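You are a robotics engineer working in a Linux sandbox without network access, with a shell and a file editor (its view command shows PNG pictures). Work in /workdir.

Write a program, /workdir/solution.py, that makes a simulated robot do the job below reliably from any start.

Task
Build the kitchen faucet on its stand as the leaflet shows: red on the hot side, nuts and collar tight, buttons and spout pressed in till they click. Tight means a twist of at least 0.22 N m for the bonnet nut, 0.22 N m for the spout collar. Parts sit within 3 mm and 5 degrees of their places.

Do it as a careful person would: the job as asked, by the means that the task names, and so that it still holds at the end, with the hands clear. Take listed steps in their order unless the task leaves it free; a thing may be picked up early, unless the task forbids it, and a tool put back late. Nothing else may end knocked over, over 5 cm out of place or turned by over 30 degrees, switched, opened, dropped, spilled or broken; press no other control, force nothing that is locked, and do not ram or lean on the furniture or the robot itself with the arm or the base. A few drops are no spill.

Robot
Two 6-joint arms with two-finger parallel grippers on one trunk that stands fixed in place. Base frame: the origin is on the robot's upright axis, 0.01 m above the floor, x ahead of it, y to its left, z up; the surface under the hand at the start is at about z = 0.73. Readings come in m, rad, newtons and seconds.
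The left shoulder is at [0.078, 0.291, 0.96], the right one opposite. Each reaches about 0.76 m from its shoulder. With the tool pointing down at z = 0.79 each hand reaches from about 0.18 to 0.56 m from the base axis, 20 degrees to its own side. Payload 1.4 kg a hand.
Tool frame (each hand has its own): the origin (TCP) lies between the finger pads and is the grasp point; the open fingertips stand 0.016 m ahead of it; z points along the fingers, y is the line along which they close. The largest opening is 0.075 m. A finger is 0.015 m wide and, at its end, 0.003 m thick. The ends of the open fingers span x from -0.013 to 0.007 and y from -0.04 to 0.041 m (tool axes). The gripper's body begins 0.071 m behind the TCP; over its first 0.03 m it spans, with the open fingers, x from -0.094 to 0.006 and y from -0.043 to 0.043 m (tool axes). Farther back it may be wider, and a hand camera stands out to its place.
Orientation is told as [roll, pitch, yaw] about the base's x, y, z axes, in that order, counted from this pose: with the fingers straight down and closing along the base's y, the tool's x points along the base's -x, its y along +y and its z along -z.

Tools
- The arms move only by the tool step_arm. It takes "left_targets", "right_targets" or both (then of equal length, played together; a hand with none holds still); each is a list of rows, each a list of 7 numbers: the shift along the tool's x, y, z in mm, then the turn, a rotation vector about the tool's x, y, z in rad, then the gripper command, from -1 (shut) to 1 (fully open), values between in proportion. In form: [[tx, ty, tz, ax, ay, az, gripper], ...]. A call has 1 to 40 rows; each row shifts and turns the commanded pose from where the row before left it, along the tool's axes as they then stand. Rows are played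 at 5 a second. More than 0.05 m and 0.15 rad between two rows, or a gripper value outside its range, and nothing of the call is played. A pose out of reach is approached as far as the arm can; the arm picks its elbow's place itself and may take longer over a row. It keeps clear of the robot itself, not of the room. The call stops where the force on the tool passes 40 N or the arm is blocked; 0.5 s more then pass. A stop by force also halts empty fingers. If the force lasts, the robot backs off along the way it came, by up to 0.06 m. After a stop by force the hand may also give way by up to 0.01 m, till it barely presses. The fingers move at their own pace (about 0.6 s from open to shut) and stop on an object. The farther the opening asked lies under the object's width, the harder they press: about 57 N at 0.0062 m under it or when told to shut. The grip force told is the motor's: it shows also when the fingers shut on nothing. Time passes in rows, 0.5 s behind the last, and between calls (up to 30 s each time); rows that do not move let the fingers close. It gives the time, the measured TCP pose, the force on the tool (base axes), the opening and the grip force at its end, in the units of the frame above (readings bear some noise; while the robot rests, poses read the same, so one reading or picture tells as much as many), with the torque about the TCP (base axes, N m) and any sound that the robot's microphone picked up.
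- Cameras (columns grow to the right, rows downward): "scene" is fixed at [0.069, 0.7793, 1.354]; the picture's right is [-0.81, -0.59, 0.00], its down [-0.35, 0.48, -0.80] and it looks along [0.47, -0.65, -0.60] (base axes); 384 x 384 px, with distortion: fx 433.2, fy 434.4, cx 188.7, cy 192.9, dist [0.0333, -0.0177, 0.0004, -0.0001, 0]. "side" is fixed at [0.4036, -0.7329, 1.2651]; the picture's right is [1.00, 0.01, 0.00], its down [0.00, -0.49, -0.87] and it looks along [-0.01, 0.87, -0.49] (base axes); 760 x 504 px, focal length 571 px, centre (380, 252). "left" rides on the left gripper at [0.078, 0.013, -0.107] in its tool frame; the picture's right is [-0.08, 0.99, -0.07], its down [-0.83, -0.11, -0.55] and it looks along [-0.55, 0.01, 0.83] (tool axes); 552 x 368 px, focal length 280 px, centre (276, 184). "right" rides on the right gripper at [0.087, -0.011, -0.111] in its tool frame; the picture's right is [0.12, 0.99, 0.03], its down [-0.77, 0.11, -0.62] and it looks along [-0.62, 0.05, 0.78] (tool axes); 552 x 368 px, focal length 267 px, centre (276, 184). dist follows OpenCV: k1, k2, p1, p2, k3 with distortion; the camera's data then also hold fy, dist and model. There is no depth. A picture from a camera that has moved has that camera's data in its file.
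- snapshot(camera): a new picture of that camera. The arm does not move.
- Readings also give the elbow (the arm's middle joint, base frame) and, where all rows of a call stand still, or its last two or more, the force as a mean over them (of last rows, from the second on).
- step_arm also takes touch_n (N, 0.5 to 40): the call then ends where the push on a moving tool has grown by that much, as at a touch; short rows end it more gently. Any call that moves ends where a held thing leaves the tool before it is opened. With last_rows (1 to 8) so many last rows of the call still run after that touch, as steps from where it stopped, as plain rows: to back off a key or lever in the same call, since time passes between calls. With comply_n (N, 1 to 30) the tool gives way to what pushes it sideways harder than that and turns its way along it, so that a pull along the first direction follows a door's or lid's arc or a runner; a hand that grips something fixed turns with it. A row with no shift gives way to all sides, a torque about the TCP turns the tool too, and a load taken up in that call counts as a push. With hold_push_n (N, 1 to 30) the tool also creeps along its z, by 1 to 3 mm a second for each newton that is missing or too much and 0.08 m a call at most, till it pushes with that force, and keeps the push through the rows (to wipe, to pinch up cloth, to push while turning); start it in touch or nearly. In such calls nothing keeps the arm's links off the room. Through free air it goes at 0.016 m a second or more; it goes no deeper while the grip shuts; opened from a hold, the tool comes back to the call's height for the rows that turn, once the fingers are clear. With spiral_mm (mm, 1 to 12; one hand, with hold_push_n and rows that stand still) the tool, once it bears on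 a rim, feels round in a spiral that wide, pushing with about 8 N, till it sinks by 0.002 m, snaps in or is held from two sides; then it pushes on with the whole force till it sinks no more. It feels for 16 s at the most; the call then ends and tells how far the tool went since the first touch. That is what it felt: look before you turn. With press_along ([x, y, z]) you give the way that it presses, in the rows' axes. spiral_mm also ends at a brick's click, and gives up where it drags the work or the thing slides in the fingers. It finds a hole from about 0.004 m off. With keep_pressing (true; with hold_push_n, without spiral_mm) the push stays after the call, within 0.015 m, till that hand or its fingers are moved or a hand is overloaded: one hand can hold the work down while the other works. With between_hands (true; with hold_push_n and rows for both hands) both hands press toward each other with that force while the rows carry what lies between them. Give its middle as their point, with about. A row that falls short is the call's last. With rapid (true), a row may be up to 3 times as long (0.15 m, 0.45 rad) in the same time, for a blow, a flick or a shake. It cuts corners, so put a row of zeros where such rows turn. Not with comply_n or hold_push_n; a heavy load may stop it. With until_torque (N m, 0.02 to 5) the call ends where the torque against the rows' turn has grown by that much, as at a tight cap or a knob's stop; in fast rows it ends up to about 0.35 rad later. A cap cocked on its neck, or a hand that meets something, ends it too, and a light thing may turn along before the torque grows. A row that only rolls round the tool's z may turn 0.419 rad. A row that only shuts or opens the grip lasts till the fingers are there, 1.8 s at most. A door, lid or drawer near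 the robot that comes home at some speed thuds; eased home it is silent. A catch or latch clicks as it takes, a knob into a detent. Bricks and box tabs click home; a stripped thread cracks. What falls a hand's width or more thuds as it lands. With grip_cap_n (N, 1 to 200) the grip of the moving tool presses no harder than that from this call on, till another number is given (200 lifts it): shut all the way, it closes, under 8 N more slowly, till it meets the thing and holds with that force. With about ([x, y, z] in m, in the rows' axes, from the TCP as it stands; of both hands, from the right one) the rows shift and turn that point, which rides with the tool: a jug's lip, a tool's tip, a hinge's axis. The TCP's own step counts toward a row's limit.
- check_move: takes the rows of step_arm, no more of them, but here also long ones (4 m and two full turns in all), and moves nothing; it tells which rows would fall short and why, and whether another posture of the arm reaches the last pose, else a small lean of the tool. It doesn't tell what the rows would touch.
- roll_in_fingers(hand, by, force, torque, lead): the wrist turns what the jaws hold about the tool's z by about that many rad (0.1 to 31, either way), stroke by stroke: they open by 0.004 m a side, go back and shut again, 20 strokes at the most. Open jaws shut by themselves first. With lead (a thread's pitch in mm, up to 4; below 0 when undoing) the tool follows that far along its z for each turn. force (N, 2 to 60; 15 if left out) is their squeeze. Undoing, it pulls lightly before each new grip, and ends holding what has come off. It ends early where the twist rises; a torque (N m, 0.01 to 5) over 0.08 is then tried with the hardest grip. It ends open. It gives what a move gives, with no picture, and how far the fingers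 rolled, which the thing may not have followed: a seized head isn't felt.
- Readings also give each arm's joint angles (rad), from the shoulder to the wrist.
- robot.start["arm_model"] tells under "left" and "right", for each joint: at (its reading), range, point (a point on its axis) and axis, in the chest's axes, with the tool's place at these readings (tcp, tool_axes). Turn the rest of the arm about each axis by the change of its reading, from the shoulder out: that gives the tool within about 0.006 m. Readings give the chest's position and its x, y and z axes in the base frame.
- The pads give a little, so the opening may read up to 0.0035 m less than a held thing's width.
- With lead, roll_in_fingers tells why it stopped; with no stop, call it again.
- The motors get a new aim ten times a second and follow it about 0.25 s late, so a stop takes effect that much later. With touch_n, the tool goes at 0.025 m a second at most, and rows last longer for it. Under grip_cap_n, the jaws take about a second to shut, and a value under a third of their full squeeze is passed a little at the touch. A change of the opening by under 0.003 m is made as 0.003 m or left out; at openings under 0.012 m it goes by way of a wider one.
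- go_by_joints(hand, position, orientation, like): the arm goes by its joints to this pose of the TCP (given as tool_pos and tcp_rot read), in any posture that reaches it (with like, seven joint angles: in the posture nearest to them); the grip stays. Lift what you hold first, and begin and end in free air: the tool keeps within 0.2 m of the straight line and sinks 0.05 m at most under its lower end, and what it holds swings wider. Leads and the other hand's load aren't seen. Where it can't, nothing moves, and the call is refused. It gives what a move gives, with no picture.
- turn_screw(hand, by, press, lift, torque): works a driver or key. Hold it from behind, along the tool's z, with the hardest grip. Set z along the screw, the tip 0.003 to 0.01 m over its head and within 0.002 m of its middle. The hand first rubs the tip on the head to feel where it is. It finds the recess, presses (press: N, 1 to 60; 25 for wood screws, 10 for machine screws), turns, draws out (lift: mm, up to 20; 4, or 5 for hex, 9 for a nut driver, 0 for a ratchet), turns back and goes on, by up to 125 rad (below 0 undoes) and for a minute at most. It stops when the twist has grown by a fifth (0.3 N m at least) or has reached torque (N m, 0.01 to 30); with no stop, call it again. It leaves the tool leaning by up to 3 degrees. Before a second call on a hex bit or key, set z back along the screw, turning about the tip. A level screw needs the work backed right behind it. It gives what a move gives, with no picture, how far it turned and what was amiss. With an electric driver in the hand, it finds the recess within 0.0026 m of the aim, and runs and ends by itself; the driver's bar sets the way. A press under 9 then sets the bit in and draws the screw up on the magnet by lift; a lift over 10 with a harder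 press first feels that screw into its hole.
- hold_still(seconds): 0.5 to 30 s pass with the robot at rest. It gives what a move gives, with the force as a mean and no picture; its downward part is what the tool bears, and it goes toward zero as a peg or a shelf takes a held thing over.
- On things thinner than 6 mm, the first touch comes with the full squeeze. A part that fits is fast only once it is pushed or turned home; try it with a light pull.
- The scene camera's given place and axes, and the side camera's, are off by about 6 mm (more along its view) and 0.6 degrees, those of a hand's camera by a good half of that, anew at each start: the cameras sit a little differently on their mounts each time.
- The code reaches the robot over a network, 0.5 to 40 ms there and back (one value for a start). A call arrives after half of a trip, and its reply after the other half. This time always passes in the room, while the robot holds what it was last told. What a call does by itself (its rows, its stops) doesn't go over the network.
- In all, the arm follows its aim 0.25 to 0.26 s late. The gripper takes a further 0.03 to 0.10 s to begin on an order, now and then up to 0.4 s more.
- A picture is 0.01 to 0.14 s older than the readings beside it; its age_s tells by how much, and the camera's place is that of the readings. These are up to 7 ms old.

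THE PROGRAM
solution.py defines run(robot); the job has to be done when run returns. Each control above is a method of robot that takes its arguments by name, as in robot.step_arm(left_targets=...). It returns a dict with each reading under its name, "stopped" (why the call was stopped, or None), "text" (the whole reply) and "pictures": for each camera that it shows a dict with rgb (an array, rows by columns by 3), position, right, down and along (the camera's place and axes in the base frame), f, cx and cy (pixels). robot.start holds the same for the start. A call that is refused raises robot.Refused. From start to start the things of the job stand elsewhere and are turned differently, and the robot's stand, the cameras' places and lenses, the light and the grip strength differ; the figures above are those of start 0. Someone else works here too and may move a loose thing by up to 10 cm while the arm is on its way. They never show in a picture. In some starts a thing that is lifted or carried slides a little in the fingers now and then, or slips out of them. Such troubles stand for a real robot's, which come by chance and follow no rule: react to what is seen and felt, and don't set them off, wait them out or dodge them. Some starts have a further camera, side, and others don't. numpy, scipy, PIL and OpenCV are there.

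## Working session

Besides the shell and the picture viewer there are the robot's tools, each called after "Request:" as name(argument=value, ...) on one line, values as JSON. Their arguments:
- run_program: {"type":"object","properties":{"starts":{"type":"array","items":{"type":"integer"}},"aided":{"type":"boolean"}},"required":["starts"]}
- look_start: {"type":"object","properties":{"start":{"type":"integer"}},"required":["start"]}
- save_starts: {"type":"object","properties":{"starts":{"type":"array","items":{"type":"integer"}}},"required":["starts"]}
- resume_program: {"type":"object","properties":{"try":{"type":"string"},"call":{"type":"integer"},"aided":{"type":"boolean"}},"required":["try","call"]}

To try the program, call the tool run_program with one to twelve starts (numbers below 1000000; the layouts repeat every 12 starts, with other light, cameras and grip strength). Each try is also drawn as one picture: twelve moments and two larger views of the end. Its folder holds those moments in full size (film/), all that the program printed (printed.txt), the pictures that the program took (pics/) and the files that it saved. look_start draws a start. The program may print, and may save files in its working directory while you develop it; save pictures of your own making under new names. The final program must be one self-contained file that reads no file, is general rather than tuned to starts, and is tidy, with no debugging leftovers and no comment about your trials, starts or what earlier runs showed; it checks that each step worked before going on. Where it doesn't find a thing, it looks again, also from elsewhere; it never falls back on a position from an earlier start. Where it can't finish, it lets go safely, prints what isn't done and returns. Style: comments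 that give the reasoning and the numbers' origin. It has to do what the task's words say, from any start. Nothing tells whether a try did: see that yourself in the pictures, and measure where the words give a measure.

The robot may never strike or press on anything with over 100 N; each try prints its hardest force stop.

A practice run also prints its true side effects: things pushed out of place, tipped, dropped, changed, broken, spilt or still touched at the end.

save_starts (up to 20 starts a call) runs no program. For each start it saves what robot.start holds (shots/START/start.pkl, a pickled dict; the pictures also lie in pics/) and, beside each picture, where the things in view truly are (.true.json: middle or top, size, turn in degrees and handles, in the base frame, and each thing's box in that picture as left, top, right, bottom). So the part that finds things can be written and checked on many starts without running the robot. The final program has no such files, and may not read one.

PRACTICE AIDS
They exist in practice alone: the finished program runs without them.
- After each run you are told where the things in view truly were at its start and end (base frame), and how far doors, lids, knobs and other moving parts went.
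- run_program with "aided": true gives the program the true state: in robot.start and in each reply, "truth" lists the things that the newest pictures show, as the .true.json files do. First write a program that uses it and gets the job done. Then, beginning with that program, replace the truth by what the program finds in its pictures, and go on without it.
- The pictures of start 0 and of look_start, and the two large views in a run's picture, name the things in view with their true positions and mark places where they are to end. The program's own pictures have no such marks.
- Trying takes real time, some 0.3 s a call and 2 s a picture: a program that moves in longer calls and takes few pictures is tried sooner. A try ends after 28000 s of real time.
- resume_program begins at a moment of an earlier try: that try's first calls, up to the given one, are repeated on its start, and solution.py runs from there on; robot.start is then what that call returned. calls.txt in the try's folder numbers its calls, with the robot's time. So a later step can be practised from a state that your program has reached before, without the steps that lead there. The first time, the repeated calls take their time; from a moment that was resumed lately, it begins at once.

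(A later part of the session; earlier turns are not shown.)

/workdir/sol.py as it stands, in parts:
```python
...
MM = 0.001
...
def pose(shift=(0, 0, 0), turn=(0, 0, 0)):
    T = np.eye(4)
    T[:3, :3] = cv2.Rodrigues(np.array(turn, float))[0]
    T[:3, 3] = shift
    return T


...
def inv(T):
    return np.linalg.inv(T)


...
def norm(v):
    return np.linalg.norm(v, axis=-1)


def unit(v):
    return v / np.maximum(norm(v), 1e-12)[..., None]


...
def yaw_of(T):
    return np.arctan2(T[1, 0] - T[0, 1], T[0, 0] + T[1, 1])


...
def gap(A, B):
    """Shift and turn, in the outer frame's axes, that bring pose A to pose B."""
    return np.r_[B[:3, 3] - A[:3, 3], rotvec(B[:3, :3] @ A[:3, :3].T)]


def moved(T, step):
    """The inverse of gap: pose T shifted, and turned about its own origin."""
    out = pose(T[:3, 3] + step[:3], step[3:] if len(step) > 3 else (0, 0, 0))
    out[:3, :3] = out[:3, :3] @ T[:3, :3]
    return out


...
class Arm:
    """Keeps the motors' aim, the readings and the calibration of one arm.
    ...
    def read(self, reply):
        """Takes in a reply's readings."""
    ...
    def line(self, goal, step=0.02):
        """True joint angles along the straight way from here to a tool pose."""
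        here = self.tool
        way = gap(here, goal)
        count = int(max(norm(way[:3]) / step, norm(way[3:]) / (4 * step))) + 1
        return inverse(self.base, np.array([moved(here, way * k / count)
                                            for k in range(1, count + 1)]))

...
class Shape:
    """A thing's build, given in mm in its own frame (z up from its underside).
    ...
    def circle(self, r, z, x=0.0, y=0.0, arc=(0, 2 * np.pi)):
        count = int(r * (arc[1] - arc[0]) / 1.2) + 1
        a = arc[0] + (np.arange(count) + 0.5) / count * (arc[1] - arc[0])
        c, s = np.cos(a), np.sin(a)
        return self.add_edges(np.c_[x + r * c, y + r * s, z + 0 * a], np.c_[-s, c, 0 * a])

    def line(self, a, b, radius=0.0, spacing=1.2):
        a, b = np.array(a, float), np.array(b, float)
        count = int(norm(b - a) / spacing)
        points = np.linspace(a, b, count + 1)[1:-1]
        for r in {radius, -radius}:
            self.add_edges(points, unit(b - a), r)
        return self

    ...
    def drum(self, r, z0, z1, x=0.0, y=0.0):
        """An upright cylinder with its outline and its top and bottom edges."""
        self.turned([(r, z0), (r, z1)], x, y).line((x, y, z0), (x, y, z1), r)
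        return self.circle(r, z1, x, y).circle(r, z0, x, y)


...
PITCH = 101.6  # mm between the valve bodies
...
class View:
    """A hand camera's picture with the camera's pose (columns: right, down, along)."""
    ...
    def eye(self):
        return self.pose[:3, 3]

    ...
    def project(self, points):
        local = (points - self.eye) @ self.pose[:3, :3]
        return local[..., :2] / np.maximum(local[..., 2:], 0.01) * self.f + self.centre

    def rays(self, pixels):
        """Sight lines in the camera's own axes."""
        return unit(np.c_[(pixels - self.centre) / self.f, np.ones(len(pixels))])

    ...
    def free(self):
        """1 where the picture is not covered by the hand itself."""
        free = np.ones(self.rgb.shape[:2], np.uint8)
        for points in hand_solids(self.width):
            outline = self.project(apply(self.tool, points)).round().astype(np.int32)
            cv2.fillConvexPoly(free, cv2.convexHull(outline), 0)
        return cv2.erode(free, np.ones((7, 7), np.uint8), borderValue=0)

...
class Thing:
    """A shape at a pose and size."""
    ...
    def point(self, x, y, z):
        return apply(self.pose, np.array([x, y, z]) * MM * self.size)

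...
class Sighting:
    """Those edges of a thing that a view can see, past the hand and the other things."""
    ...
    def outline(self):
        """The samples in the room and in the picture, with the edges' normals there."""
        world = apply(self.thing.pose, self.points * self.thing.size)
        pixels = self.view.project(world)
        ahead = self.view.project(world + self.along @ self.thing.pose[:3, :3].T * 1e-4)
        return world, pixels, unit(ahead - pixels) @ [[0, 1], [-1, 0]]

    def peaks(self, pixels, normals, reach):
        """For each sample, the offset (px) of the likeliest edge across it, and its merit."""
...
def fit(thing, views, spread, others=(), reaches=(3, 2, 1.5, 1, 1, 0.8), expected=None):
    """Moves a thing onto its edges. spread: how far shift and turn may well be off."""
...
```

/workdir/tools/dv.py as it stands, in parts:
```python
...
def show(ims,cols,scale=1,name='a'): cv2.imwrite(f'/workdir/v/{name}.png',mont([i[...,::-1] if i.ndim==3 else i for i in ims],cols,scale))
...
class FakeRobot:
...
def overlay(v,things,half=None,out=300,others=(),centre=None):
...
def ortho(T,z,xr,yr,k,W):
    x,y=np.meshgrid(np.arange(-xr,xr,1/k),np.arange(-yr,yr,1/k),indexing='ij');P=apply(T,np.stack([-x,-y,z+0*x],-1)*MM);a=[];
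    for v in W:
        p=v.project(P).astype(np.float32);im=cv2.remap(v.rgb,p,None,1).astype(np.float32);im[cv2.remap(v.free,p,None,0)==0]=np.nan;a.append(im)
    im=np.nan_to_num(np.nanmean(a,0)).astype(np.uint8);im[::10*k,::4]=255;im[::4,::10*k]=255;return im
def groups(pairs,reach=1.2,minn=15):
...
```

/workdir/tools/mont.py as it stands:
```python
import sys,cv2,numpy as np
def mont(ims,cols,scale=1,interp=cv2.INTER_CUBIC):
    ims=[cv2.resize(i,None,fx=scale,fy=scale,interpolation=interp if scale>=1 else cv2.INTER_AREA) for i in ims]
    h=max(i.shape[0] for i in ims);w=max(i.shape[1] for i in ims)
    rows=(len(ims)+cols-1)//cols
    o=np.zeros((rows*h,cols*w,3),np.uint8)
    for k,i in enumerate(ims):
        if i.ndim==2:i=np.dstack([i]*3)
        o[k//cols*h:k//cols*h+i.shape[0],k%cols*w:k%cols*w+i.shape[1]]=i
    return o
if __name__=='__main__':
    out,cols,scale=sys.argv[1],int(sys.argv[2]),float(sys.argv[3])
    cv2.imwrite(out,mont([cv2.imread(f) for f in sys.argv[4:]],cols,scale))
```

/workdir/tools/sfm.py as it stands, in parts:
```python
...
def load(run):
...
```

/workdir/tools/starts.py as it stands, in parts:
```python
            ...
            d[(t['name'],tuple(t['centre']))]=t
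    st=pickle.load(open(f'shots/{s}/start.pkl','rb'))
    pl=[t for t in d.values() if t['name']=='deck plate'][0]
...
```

View /workdir/v/a.png

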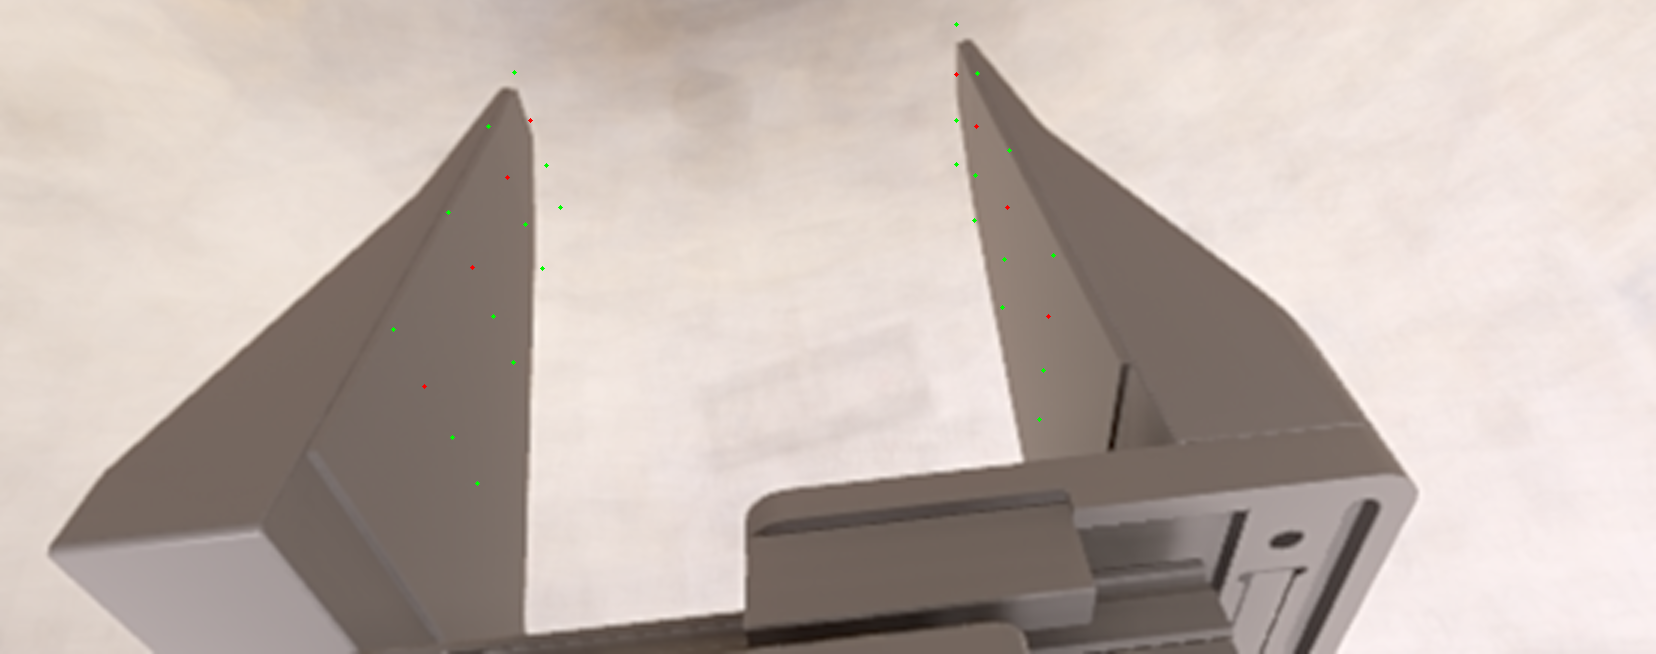

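```bash
cd /workdir && cat > /tmp/a.py <<'E'
from dv import *
R,th=pickle.load(open('/tmp/ref.pkl','rb'))
W=[v for v in R if v.arm.side=='left' and v.width>.07]
v0=W[0];cal=pickle.load(open('/tmp/cal0.pkl','rb'));v0.pose=cal[0][1]
def bp(p,ax,val):
    p=(np.array(p,float)+[0,450]+.5)/3-.5;d=v0.rays(p)@v0.pose[:3,:3].T
    return (v0.eye+d*((val*MM-v0.eye[ax])/d[:,ax:ax+1]))/MM
V=[]
for f in sorted(glob.glob('shots/*/start.pkl')):
    st=pickle.load(open(f,'rb'))
    for h in('left','right'):
        a=Arm(FakeRobot(st),h);v=View(st['pictures'][h],a);v.pose=a.mount;v.free=np.ones(v.rgb.shape[:2],np.uint8);v.free[-3:]=0;V.append(v)
print(np.ptp([v.eye for v in V],axis=0),np.ptp([v.width for v in V]))
for it in range(4):
    IA=bp([(517,90),(532,137),(535,250),(525,632)],1,-37.5);IB=bp([(958,42),(958,90),(974,205),(1023,462)],1,37.5)
    FA=bp([(262,527)],1,-37.5);FB=bp([(1178,443)],1,37.5)
    xf=np.mean([IA[0,0],IB[0,0],FA[0,0],FB[0,0]])
    OA=bp([(515,88),(504,88),(418,193),(105,472),(49,552),(262,527)],0,xf);OB=bp([(959,40),(969,39),(1045,128),(1290,313),(1418,492)],0,xf);BAR=bp([(1023,462),(780,490)],0,xf)
    sh=Shape()
    for P in(IA,IB,OA,OB,BAR):
        for p,q in zip(P,P[1:]): sh.line(p,q,spacing=min(1.2,norm(p-q)/6))
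    C=[];S=[]
    for v in V:
        t=Thing('nut',np.eye(4),1.);t.shape=sh
        K=np.eye(6);e=-v.eye;K[:3,3:]=-np.cross(np.eye(3),e)
        cov=K@np.diag([.004]*3+[.007]*3)**2@K.T
        m=fit(t,[v],cov,reaches=(12,10,8,6,5,4,3,2,2,1.5,1,1,1))
        C.append(np.r_[gap(v.pose,inv(t.pose)@v.pose)*1000,m]);S.append(Sighting(t,v))
    C=np.array(C);print(C.mean(0),C.std(0),np.sort(C[:,6])[:8]);ok=C[:,6]>.6
    t=Thing('nut',np.eye(4),1.)
    v0.pose=moved(v0.pose,-C[ok,:6].mean(0)/1000)
for P in(IA,IB,FA,FB,OA,OB,BAR):print(P.round(1).tolist())
r=np.concatenate([s.peaks(*s.outline()[1:],1)[0] for s in S]);print(np.percentile(abs(r),[50,80,95]))
E
./py /tmp/a.py
```

```text
[0.02 0.03 0.01] 0.0003000000000000086
[ 2.06  0.86 -0.08  3.92 -2.43  2.83  0.68] [2.52 1.97 3.43 7.17 5.43 5.12 0.11] [0.48 0.51 0.52 0.53 0.53 0.54 0.54 0.54]
[ 0.45  0.33  0.11  2.95 -2.49  3.23  0.68] [2.52 2.03 3.14 6.77 4.92 6.18 0.12] [0.5  0.5  0.52 0.53 0.53 0.53 0.53 0.53]
[ 0.41  0.29 -0.07  3.48 -2.54  3.28  0.68] [2.55 2.09 3.1  6.98 4.87 5.89 0.12] [0.4  0.5  0.51 0.52 0.52 0.53 0.54 0.54]
[ 0.5   0.59 -0.51  3.48 -1.65  3.58  0.67] [2.53 2.05 3.07 6.84 4.55 6.03 0.12] [0.45 0.5  0.51 0.52 0.53 0.53 0.53 0.53]
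[[6.6, -37.5, 12.7], [-2.8, -37.5, 12.3], [-16.2, -37.5, -1.8], [-48.0, -37.5, -47.3]]
[[5.3, 37.5, 15.2], [-4.5, 37.5, 15.1], [-19.4, 37.5, 1.0], [-40.1, 37.5, -34.8]]
[[13.7, -37.5, -67.2]]
[[17.5, 37.5, -71.4]]
[[10.8, -35.1, 6.2], [10.8, -36.9, 6.6], [10.8, -41.9, -18.9], [10.8, -58.4, -57.7], [10.8, -58.3, -65.3], [10.8, -39.8, -65.2]]
[[10.8, 35.9, 6.3], [10.8, 37.5, 6.3], [10.8, 42.3, -19.6], [10.8, 56.8, -54.6], [10.8, 57.0, -73.7]]
[[10.8, 26.7, -67.2], [10.8, 5.6, -67.3]]
[0.3  0.75 1.68]
```

```bash
cd /workdir && cat > /tmp/b.py <<'E'
exec(open('/tmp/a.py').read().split("for it in range(4)")[0])
IA=bp([(517,90),(532,137),(535,250),(525,632)],1,-37.5);IB=bp([(958,42),(958,90),(974,205),(1023,462)],1,37.5)
OA=bp([(504,88),(418,193),(105,472),(49,552),(262,527)],0,6.3);OB=bp([(969,39),(1045,128),(1290,313),(1418,492)],0,6.3);BAR=bp([(1020,463),(780,490)],0,6.3)
X=np.vstack([IA,IB,OA,OB,BAR]);X0=X.copy()
E=[(0,1),(1,2),(2,3),(4,5),(5,6),(6,7),(0,8),(8,9),(9,10),(10,11),(11,12),(4,13),(13,14),(14,15),(15,16),(17,18)]
M0=[v.pose.copy() for v in V];P=np.zeros((len(V),6))
for reach in (12,9,6,4,3,2,2,1.5,1.5,1,1,1,1):
    idx=np.array([(a,b,u) for a,b in E for u in np.linspace(0,1,max(5,int(norm(X[a]-X[b])/1.2)))[1:-1]]);a,b,u=idx[:,0].astype(int),idx[:,1].astype(int),idx[:,2:]
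    n=X.size;H=np.zeros((n+6*len(V),)*2);g=np.zeros(len(H));R=[]
    for k,v in enumerate(V):
        v.pose=moved(M0[k],P[k]);w=(X[a]*(1-u)+X[b]*u)*MM;p=v.project(w);nr=unit(v.project(X[b]*MM)-v.project(X[a]*MM))@[[0,1],[-1,0]]
        s=Sighting.__new__(Sighting);s.view=v;o,m=s.peaks(p,nr,reach);m=m*(p[:,1]<364);R.append(np.where(m>.2,o,np.nan))
        pull=np.c_[nr*v.f,-(nr*(p-v.centre)).sum(1)]@v.pose[:3,:3].T/((w-v.eye)@v.pose[:3,2])[:,None]
        J=np.zeros((len(w),n+6));r=np.arange(len(w))
        for c in range(3): J[r,3*a+c]=pull[:,c]*(1-u[:,0])*MM;J[r,3*b+c]=pull[:,c]*u[:,0]*MM
        J[:,n:]=-np.c_[pull,np.cross(w-v.eye,pull)];wt=(m/reach)**2;col=np.r_[:n,n+6*k:n+6*k+6]
        H[np.ix_(col,col)]+=J.T@(J*wt[:,None]);g[col]+=J.T@(o*wt)
    sx=np.full(X.shape,2. if reach<3 else .01);sx[:8,1]=.01
    sp=np.r_[sx.ravel(),np.tile([.003]*3+[.005]*3,len(V))]
    d=np.linalg.solve(H+np.diag(sp**-2),g-np.r_[(X-X0).ravel(),P.ravel()]/sp**2);X+=d[:n].reshape(-1,3);P+=d[n:].reshape(-1,6)
print(np.c_[X0,X].round(1));print(P.mean(0)*1000,P.std(0)*1000);R=np.array(R);print(np.nanpercentile(abs(R),[50,80,95]));print(np.sort(np.nanmedian(abs(R),axis=1))[-6:])
print([ (e,round(float(np.nanmedian(abs(R[:,(a==e[0])&(b==e[1])]))),2)) for e in E])
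E
./py /tmp/b.py
```

```text
[0.02 0.03 0.01] 0.0003000000000000086
[[  7.  -37.5  14.9   6.5 -37.5  13.3]
 [ -2.5 -37.5  14.4  -3.5 -37.5  13.5]
 [-15.9 -37.5   0.1 -15.3 -37.5   0.3]
 [-47.5 -37.5 -46.  -46.1 -37.5 -46.8]
 [  7.4  37.5  14.3   3.7  37.5  18. ]
 [ -2.3  37.5  14.3  -6.5  37.5  18.2]
 [-16.9  37.5   0.4 -19.6  37.5   3.5]
 [-37.2  37.5 -35.  -42.1  37.5 -31.8]
 [  6.3 -40.5  17.3   8.1 -39.4  12.3]
 [  6.3 -46.1 -10.1   8.3 -44.  -14.4]
 [  6.3 -64.2 -52.    9.1 -60.4 -55.8]
 [  6.3 -64.1 -60.3   7.  -62.5 -61.8]
 [  6.3 -44.  -60.2   4.4 -44.3 -60.4]
 [  6.3  39.9  16.8   5.1  39.6  17. ]
 [  6.3  45.2 -11.    6.9  43.6 -12.7]
 [  6.3  60.9 -48.7   8.7  58.1 -52.2]
 [  6.3  61.2 -69.4   6.   60.1 -69.5]
 [  6.3  28.  -62.5   6.   28.  -63.6]
 [  6.3   5.4 -62.4   6.5   5.4 -63.9]]
[ 0.29 -0.62  0.41  0.73  0.18 -0.4 ] [2.51 2.06 3.34 3.97 2.94 3.06]
[0.14 0.34 0.66]
[0.2  0.21 0.24 0.26 0.26 0.28]
[((0, 1), 0.18), ((1, 2), 0.2), ((2, 3), 0.22), ((4, 5), 0.17), ((5, 6), 0.17), ((6, 7), 0.18), ((0, 8), 0.16), ((8, 9), 0.08), ((9, 10), 0.1), ((10, 11), 0.22), ((11, 12), 0.34), ((4, 13), 0.32), ((13, 14), 0.1), ((14, 15), 0.08), ((15, 16), 0.21), ((17, 18), 0.24)]
```

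```bash
cd /workdir && python3 - <<'E'
s=open('/tmp/b.py').read()
s=s.replace("sx[:8,1]=.01","sx[:8,1]=.3\n    for i,j in((0,4),(1,5),(8,13),(9,14)):\n        for c in range(3):\n            r=np.zeros(len(H));r[3*i+c]=30;r[3*j+c]=30 if c==1 else -30;H+=np.outer(r,r);g-=r*(r[:n]@X.ravel())\n    for i in [4]+list(range(8,19)):\n            r=np.zeros(len(H));r[0]=30;r[3*i]=-30;H+=np.outer(r,r);g-=r*(r[:n]@X.ravel())")
open('/tmp/b.py','w').write(s)
E
./py /tmp/b.py
```

```text
[0.02 0.03 0.01] 0.0003000000000000086
[[  7.  -37.5  14.9   6.6 -37.   13.7]
 [ -2.5 -37.5  14.4  -3.5 -36.9  14. ]
 [-15.9 -37.5   0.1 -15.4 -36.7  -0.4]
 [-47.5 -37.5 -46.  -50.3 -38.9 -40.3]
 [  7.4  37.5  14.3   6.6  37.   13.7]
 [ -2.3  37.5  14.3  -3.5  36.9  14. ]
 [-16.9  37.5   0.4 -17.6  37.5   2. ]
 [-37.2  37.5 -35.  -42.5  38.7 -28.6]
 [  6.3 -40.5  17.3   6.6 -39.5  14.1]
 [  6.3 -46.1 -10.1   6.6 -44.3 -12.4]
 [  6.3 -64.2 -52.    6.6 -61.7 -54.1]
 [  6.3 -64.1 -60.3   6.6 -61.8 -61.7]
 [  6.3 -44.  -60.2   6.6 -44.  -61.9]
 [  6.3  39.9  16.8   6.6  39.5  14.1]
 [  6.3  45.2 -11.    6.6  44.3 -12.4]
 [  6.3  60.9 -48.7   6.6  60.1 -50.5]
 [  6.3  61.2 -69.4   6.6  60.2 -69.4]
 [  6.3  28.  -62.5   6.6  28.  -63.9]
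 [  6.3   5.4 -62.4   6.6   5.4 -63.9]]
[ 0.3  -0.06  0.31 -0.18 -0.02 -0.12] [2.62 2.12 3.38 3.64 2.7  2.38]
[0.13 0.3  0.62]
[0.19 0.2  0.2  0.25 0.27 0.28]
[((0, 1), 0.29), ((1, 2), 0.14), ((2, 3), 0.13), ((4, 5), 0.23), ((5, 6), 0.15), ((6, 7), 0.15), ((0, 8), 0.37), ((8, 9), 0.11), ((9, 10), 0.12), ((10, 11), 0.15), ((11, 12), 0.4), ((4, 13), 0.29), ((13, 14), 0.08), ((14, 15), 0.09), ((15, 16), 0.18), ((17, 18), 0.17)]
```

```bash
cd /workdir
cat > /tmp/c.py <<'E'
from dv import *
V,th=pickle.load(open('/tmp/ref.pkl','rb'));V=[v for v in V if 'e' not in v.x]
t=Thing('stand',pickle.load(open('/tmp/T.pkl','rb')),1.)
sh=Shape()
for y in(-PITCH,0,PITCH): sh.drum(14.5,41,70.5,y=y).circle(10.5 if y else 9,70.5,y=y)
t.shape=sh
W=sorted([v for v in V if len(Sighting(t,v))>60],key=lambda v:norm(v.eye-t.place))[:30]
print(fit(t,W,[.005]*3+[.001]*2+[.1],reaches=(6,5,4,3,2,2,1,1,1)),t.place,yaw_of(t.pose))
groups([Sighting(t,v) for v in W])
pickle.dump(t.pose,open('/tmp/T2.pkl','wb'))
show([ortho(t.pose,z,75,175,4,W) for z in(41,70.5)],1)
ims=[]
for y in(PITCH,0):
  c=t.point(0,y,60)
  U=sorted([v for v in W if (lambda p:20<p[0]<530 and 20<p[1]<350 and v.free[p[1],p[0]])(v.project(c).astype(int))],key=lambda v:norm(v.eye-c))[:4]
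  ims+=[overlay(v,[t],half=35,out=350,centre=v.project(c)) for v in U]
show(ims,4,1,'b')
E
./py /tmp/c.py
```

```text
0.29518082375395405 [0.48 0.14 0.73] 0.1393945880590932
  stand g0 c=(0.0,-101.6,55.7) sil -14.5 n=567 m=0.21 out -0.9 up -0.0
  stand g1 c=(0.0,-101.6,55.7) sil 14.5 n=498 m=0.11 out -0.2 up -0.0
  stand g2 c=(-0.0,-101.6,70.5) r=14.5 n=1710 m=0.26 out -0.1 up -0.1
  stand g3 c=(-0.0,-101.6,41.0) r=14.5 n=1031 m=0.25 out -0.2 up -0.8
  stand g4 c=(-0.0,-101.6,70.5) r=10.5 n=1271 m=0.27 out -0.2 up -0.3
  stand g5 c=(0.0,0.0,55.7) sil -14.5 n=552 m=0.31 out +0.7 up -0.0
  stand g6 c=(0.0,0.0,55.7) sil 14.5 n=561 m=0.24 out +0.5 up +0.0
  stand g7 c=(-0.0,-0.0,70.5) r=14.5 n=1886 m=0.30 out +0.6 up -0.5
  stand g8 c=(-0.0,-0.0,41.0) r=14.5 n=888 m=0.42 out +0.5 up -0.9
  stand g9 c=(0.0,0.0,70.5) r=9.0 n=1185 m=0.29 out -0.5 up -1.2
  stand g10 c=(0.0,101.6,55.7) sil -14.5 n=253 m=0.43 out +0.8 up +0.0
  stand g11 c=(0.0,101.6,55.7) sil 14.5 n=295 m=0.44 out -0.2 up +0.0
  stand g12 c=(-0.0,101.6,70.5) r=14.5 n=910 m=0.35 out +0.2 up -0.1
  stand g13 c=(-0.0,101.6,41.0) r=14.5 n=453 m=0.52 out +0.4 up -0.1
  stand g14 c=(-0.0,101.6,70.5) r=10.5 n=664 m=0.35 out -0.1 up +0.1
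```

View /workdir/v/a.png

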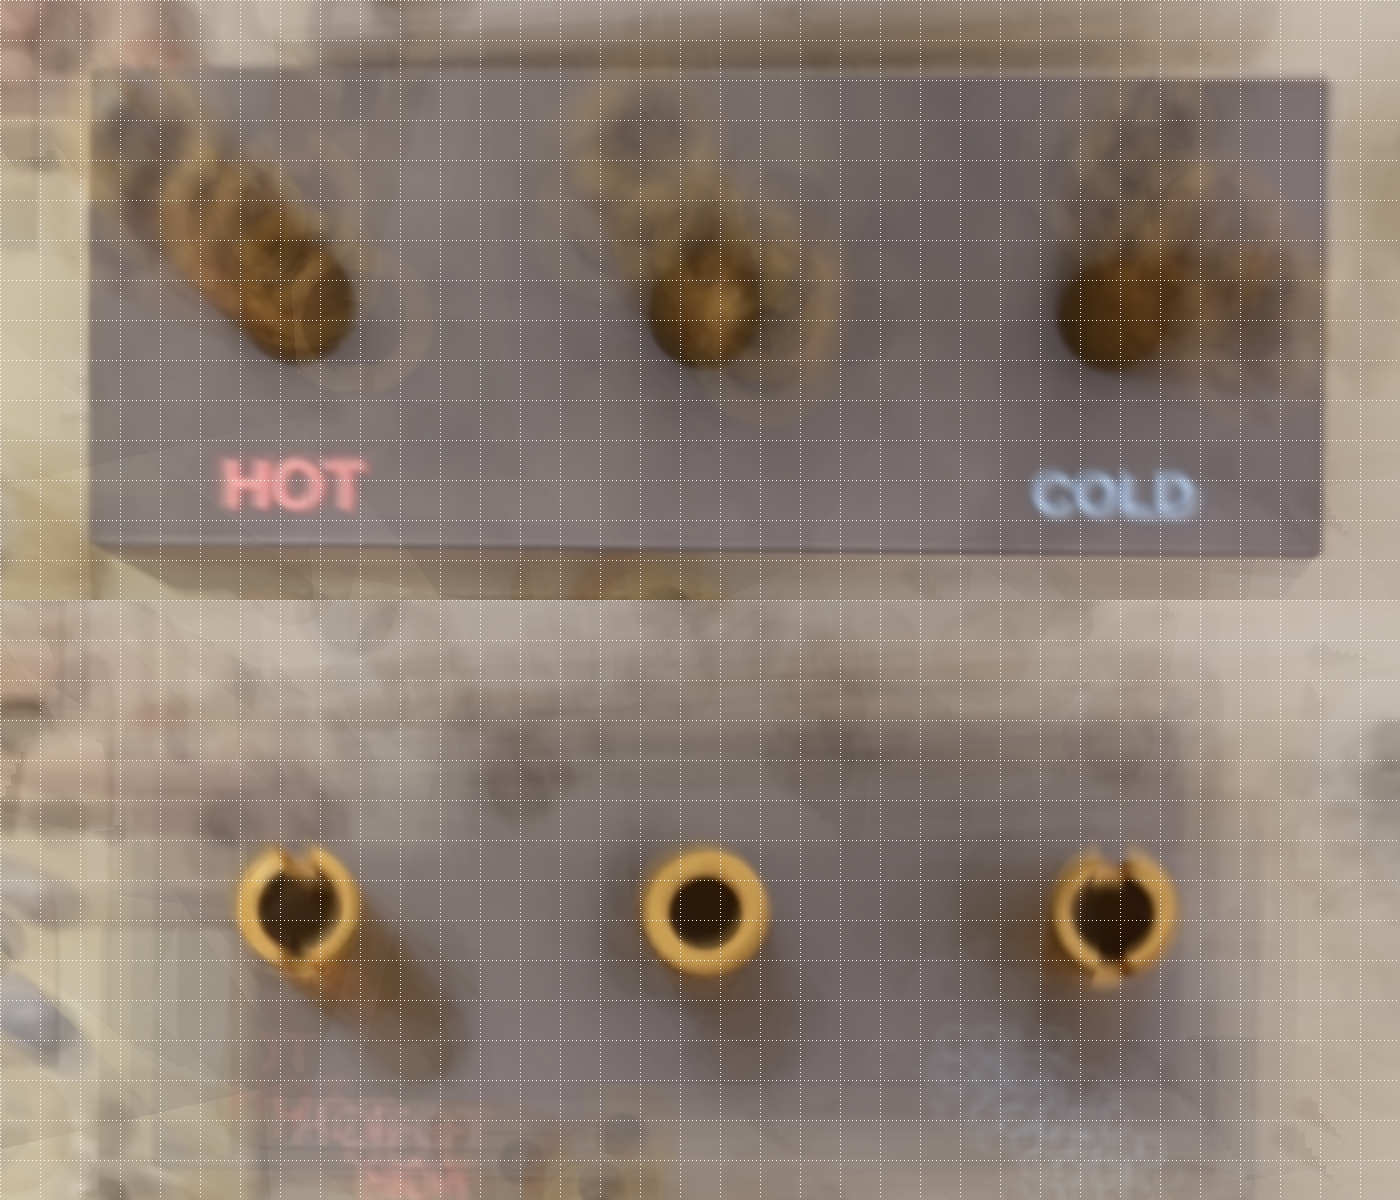

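View /workdir/v/b.png

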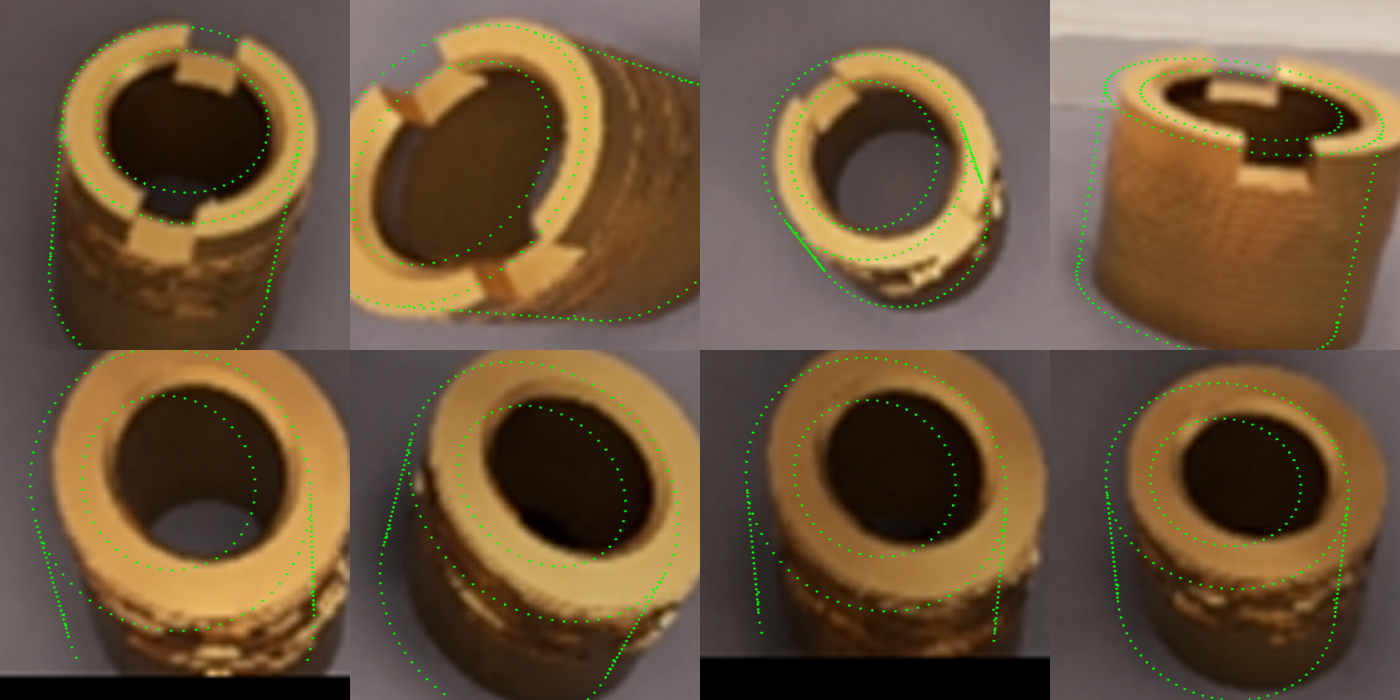

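```bash
cd /workdir && cat > /tmp/d.py <<'E'
from dv import *
import json
allp=[]
for s in range(12):
    T={}
    for f in glob.glob(f'shots/{s}/*.true.json')+glob.glob(f'shots/{s}/pics/*.true.json')+glob.glob(f'shots/{s+12}/pics/*.true.json'):
        j=json.load(open(f));j=j if isinstance(j,list) else j.get('things',j)
        for t in j: T[(t['name'],round(t['centre'][0],2),round(t['centre'][1],2))]=t
    out=[]
    for t in T.values():
        c=np.array(t['centre'][:2]);allp.append(c);l,r=norm(c-[.06,.3]),norm(c-[.06,-.3])
        n=t['name'].split();n=(n[0][0] if n[0] in('hot','cold') else '')+n[1][:4]
        out.append((min(l,r),f"{n}:{l*100:.0f}/{r*100:.0f}"))
    print(s,len(T),' '.join(o for _,o in sorted(out,reverse=True)))
print(np.min(allp,0),np.max(allp,0))
E
./py /tmp/d.py; ls shots/0 shots/0/pics
```

```text
0 13 spou:77/58 plat:55/69 bell:62/54 ccart:50/90 hbutt:47/76 cbutt:45/85 leve:47/40 nut:37/54 leve:36/47 coll:35/75 bell:66/34 hcart:28/76 nut:18/69
1 13 nut:65/95 leve:76/61 plat:61/65 spou:79/51 nut:44/76 hbutt:42/70 cbutt:39/71 hcart:38/62 bell:71/38 leve:38/46 bell:37/81 coll:58/35 ccart:32/67
2 13 leve:80/68 spou:71/55 cbutt:55/92 plat:52/70 bell:51/49 ccart:47/91 bell:64/46 hbutt:44/79 hcart:41/91 nut:36/78 leve:30/54 coll:29/79 nut:20/52
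3 15 bell:67/70 bell:67/70 spou:62/58 coll:58/106 hcart:55/87 ccart:50/101 plat:47/75 bell:52/46 leve:44/49 cbutt:41/79 nut:39/91 hbutt:37/85 hbutt:37/85 leve:34/46 nut:30/83
4 13 plat:60/69 nut:58/94 ccart:50/75 spou:77/50 leve:65/46 bell:43/89 cbutt:42/74 nut:39/76 coll:72/37 leve:37/39 bell:34/54 hbutt:33/59 hcart:21/56
5 13 leve:63/64 nut:60/105 spou:71/58 plat:53/73 cbutt:52/86 coll:47/40 hcart:39/92 leve:64/38 ccart:36/79 bell:31/56 hbutt:29/81 nut:21/61 bell:18/72
6 13 coll:62/103 bell:61/61 plat:56/73 spou:71/53 hbutt:52/65 leve:61/51 hcart:50/95 bell:46/46 nut:45/79 ccart:43/96 leve:70/39 nut:30/70 cbutt:23/69
7 13 bell:74/70 cbutt:62/91 plat:60/74 spou:73/56 hbutt:52/94 leve:56/48 nut:46/85 leve:40/57 nut:36/77 ccart:36/72 bell:66/34 coll:32/58 hcart:25/66
shots/0:
pics
start.pkl

shots/0/pics:
000_left.json
000_left.png
000_left.true.json
000_right.json
000_right.png
000_right.true.json
000_scene.json
000_scene.png
000_scene.true.json
000_side.json
000_side.png
000_side.true.jsonTraceback (most recent call last):
  File "/tmp/d.py", line 12, in <module>
    n=t['name'].split();n=(n[0][0] if n[0] in('hot','cold') else '')+n[1][:4]
                                                                     ~^^^
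IndexError: list index out of range
```

```bash
cd /workdir && sed -i "s/+n\[1\]\[:4\]/+n[-1][:7]/" /tmp/d.py && ./py /tmp/d.py | tail -5; cat > /tmp/e.py <<'E'
from dv import *
ims=[]
for s in range(12):
    st=pickle.load(open(f'shots/{s}/start.pkl','rb'));p=st['pictures'].get('side') or pickle.load(open(f'shots/{s+12}/start.pkl','rb'))['pictures'].get('side')
    im=st['pictures']['scene']['rgb'].copy();cv2.putText(im,str(s),(5,25),0,.8,(255,0,0),2);ims.append(im)
show(ims,4)
E
./py /tmp/e.py
```

```text
8 14 bell:70/92 leaflet:68/110 spout:59/84 cbutton:56/115 lever:51/86 nut:47/103 bell:44/74 plate:44/92 collar:43/103 hcartrid:38/98 ccartrid:34/93 lever:28/52 nut:21/80 hbutton:21/77
9 13 bell:73/64 nut:63/99 spout:72/58 bell:55/53 plate:52/72 ccartrid:46/80 cbutton:40/83 lever:52/34 collar:33/75 lever:33/43 hcartrid:32/54 hbutton:30/66 nut:23/62
10 13 nut:66/95 plate:61/67 ccartrid:57/93 hbutton:54/68 bell:88/52 collar:49/91 nut:46/79 spout:75/46 bell:62/42 hcartrid:41/49 lever:48/35 cbutton:32/59 lever:59/27
11 13 cbutton:62/101 spout:68/59 lever:58/67 plate:53/80 nut:53/102 nut:49/95 hcartrid:48/83 bell:66/43 lever:42/42 collar:42/87 bell:49/36 hbutton:31/75 ccartrid:24/63
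[-0.01 -0.42] [0.76 0.83]
```

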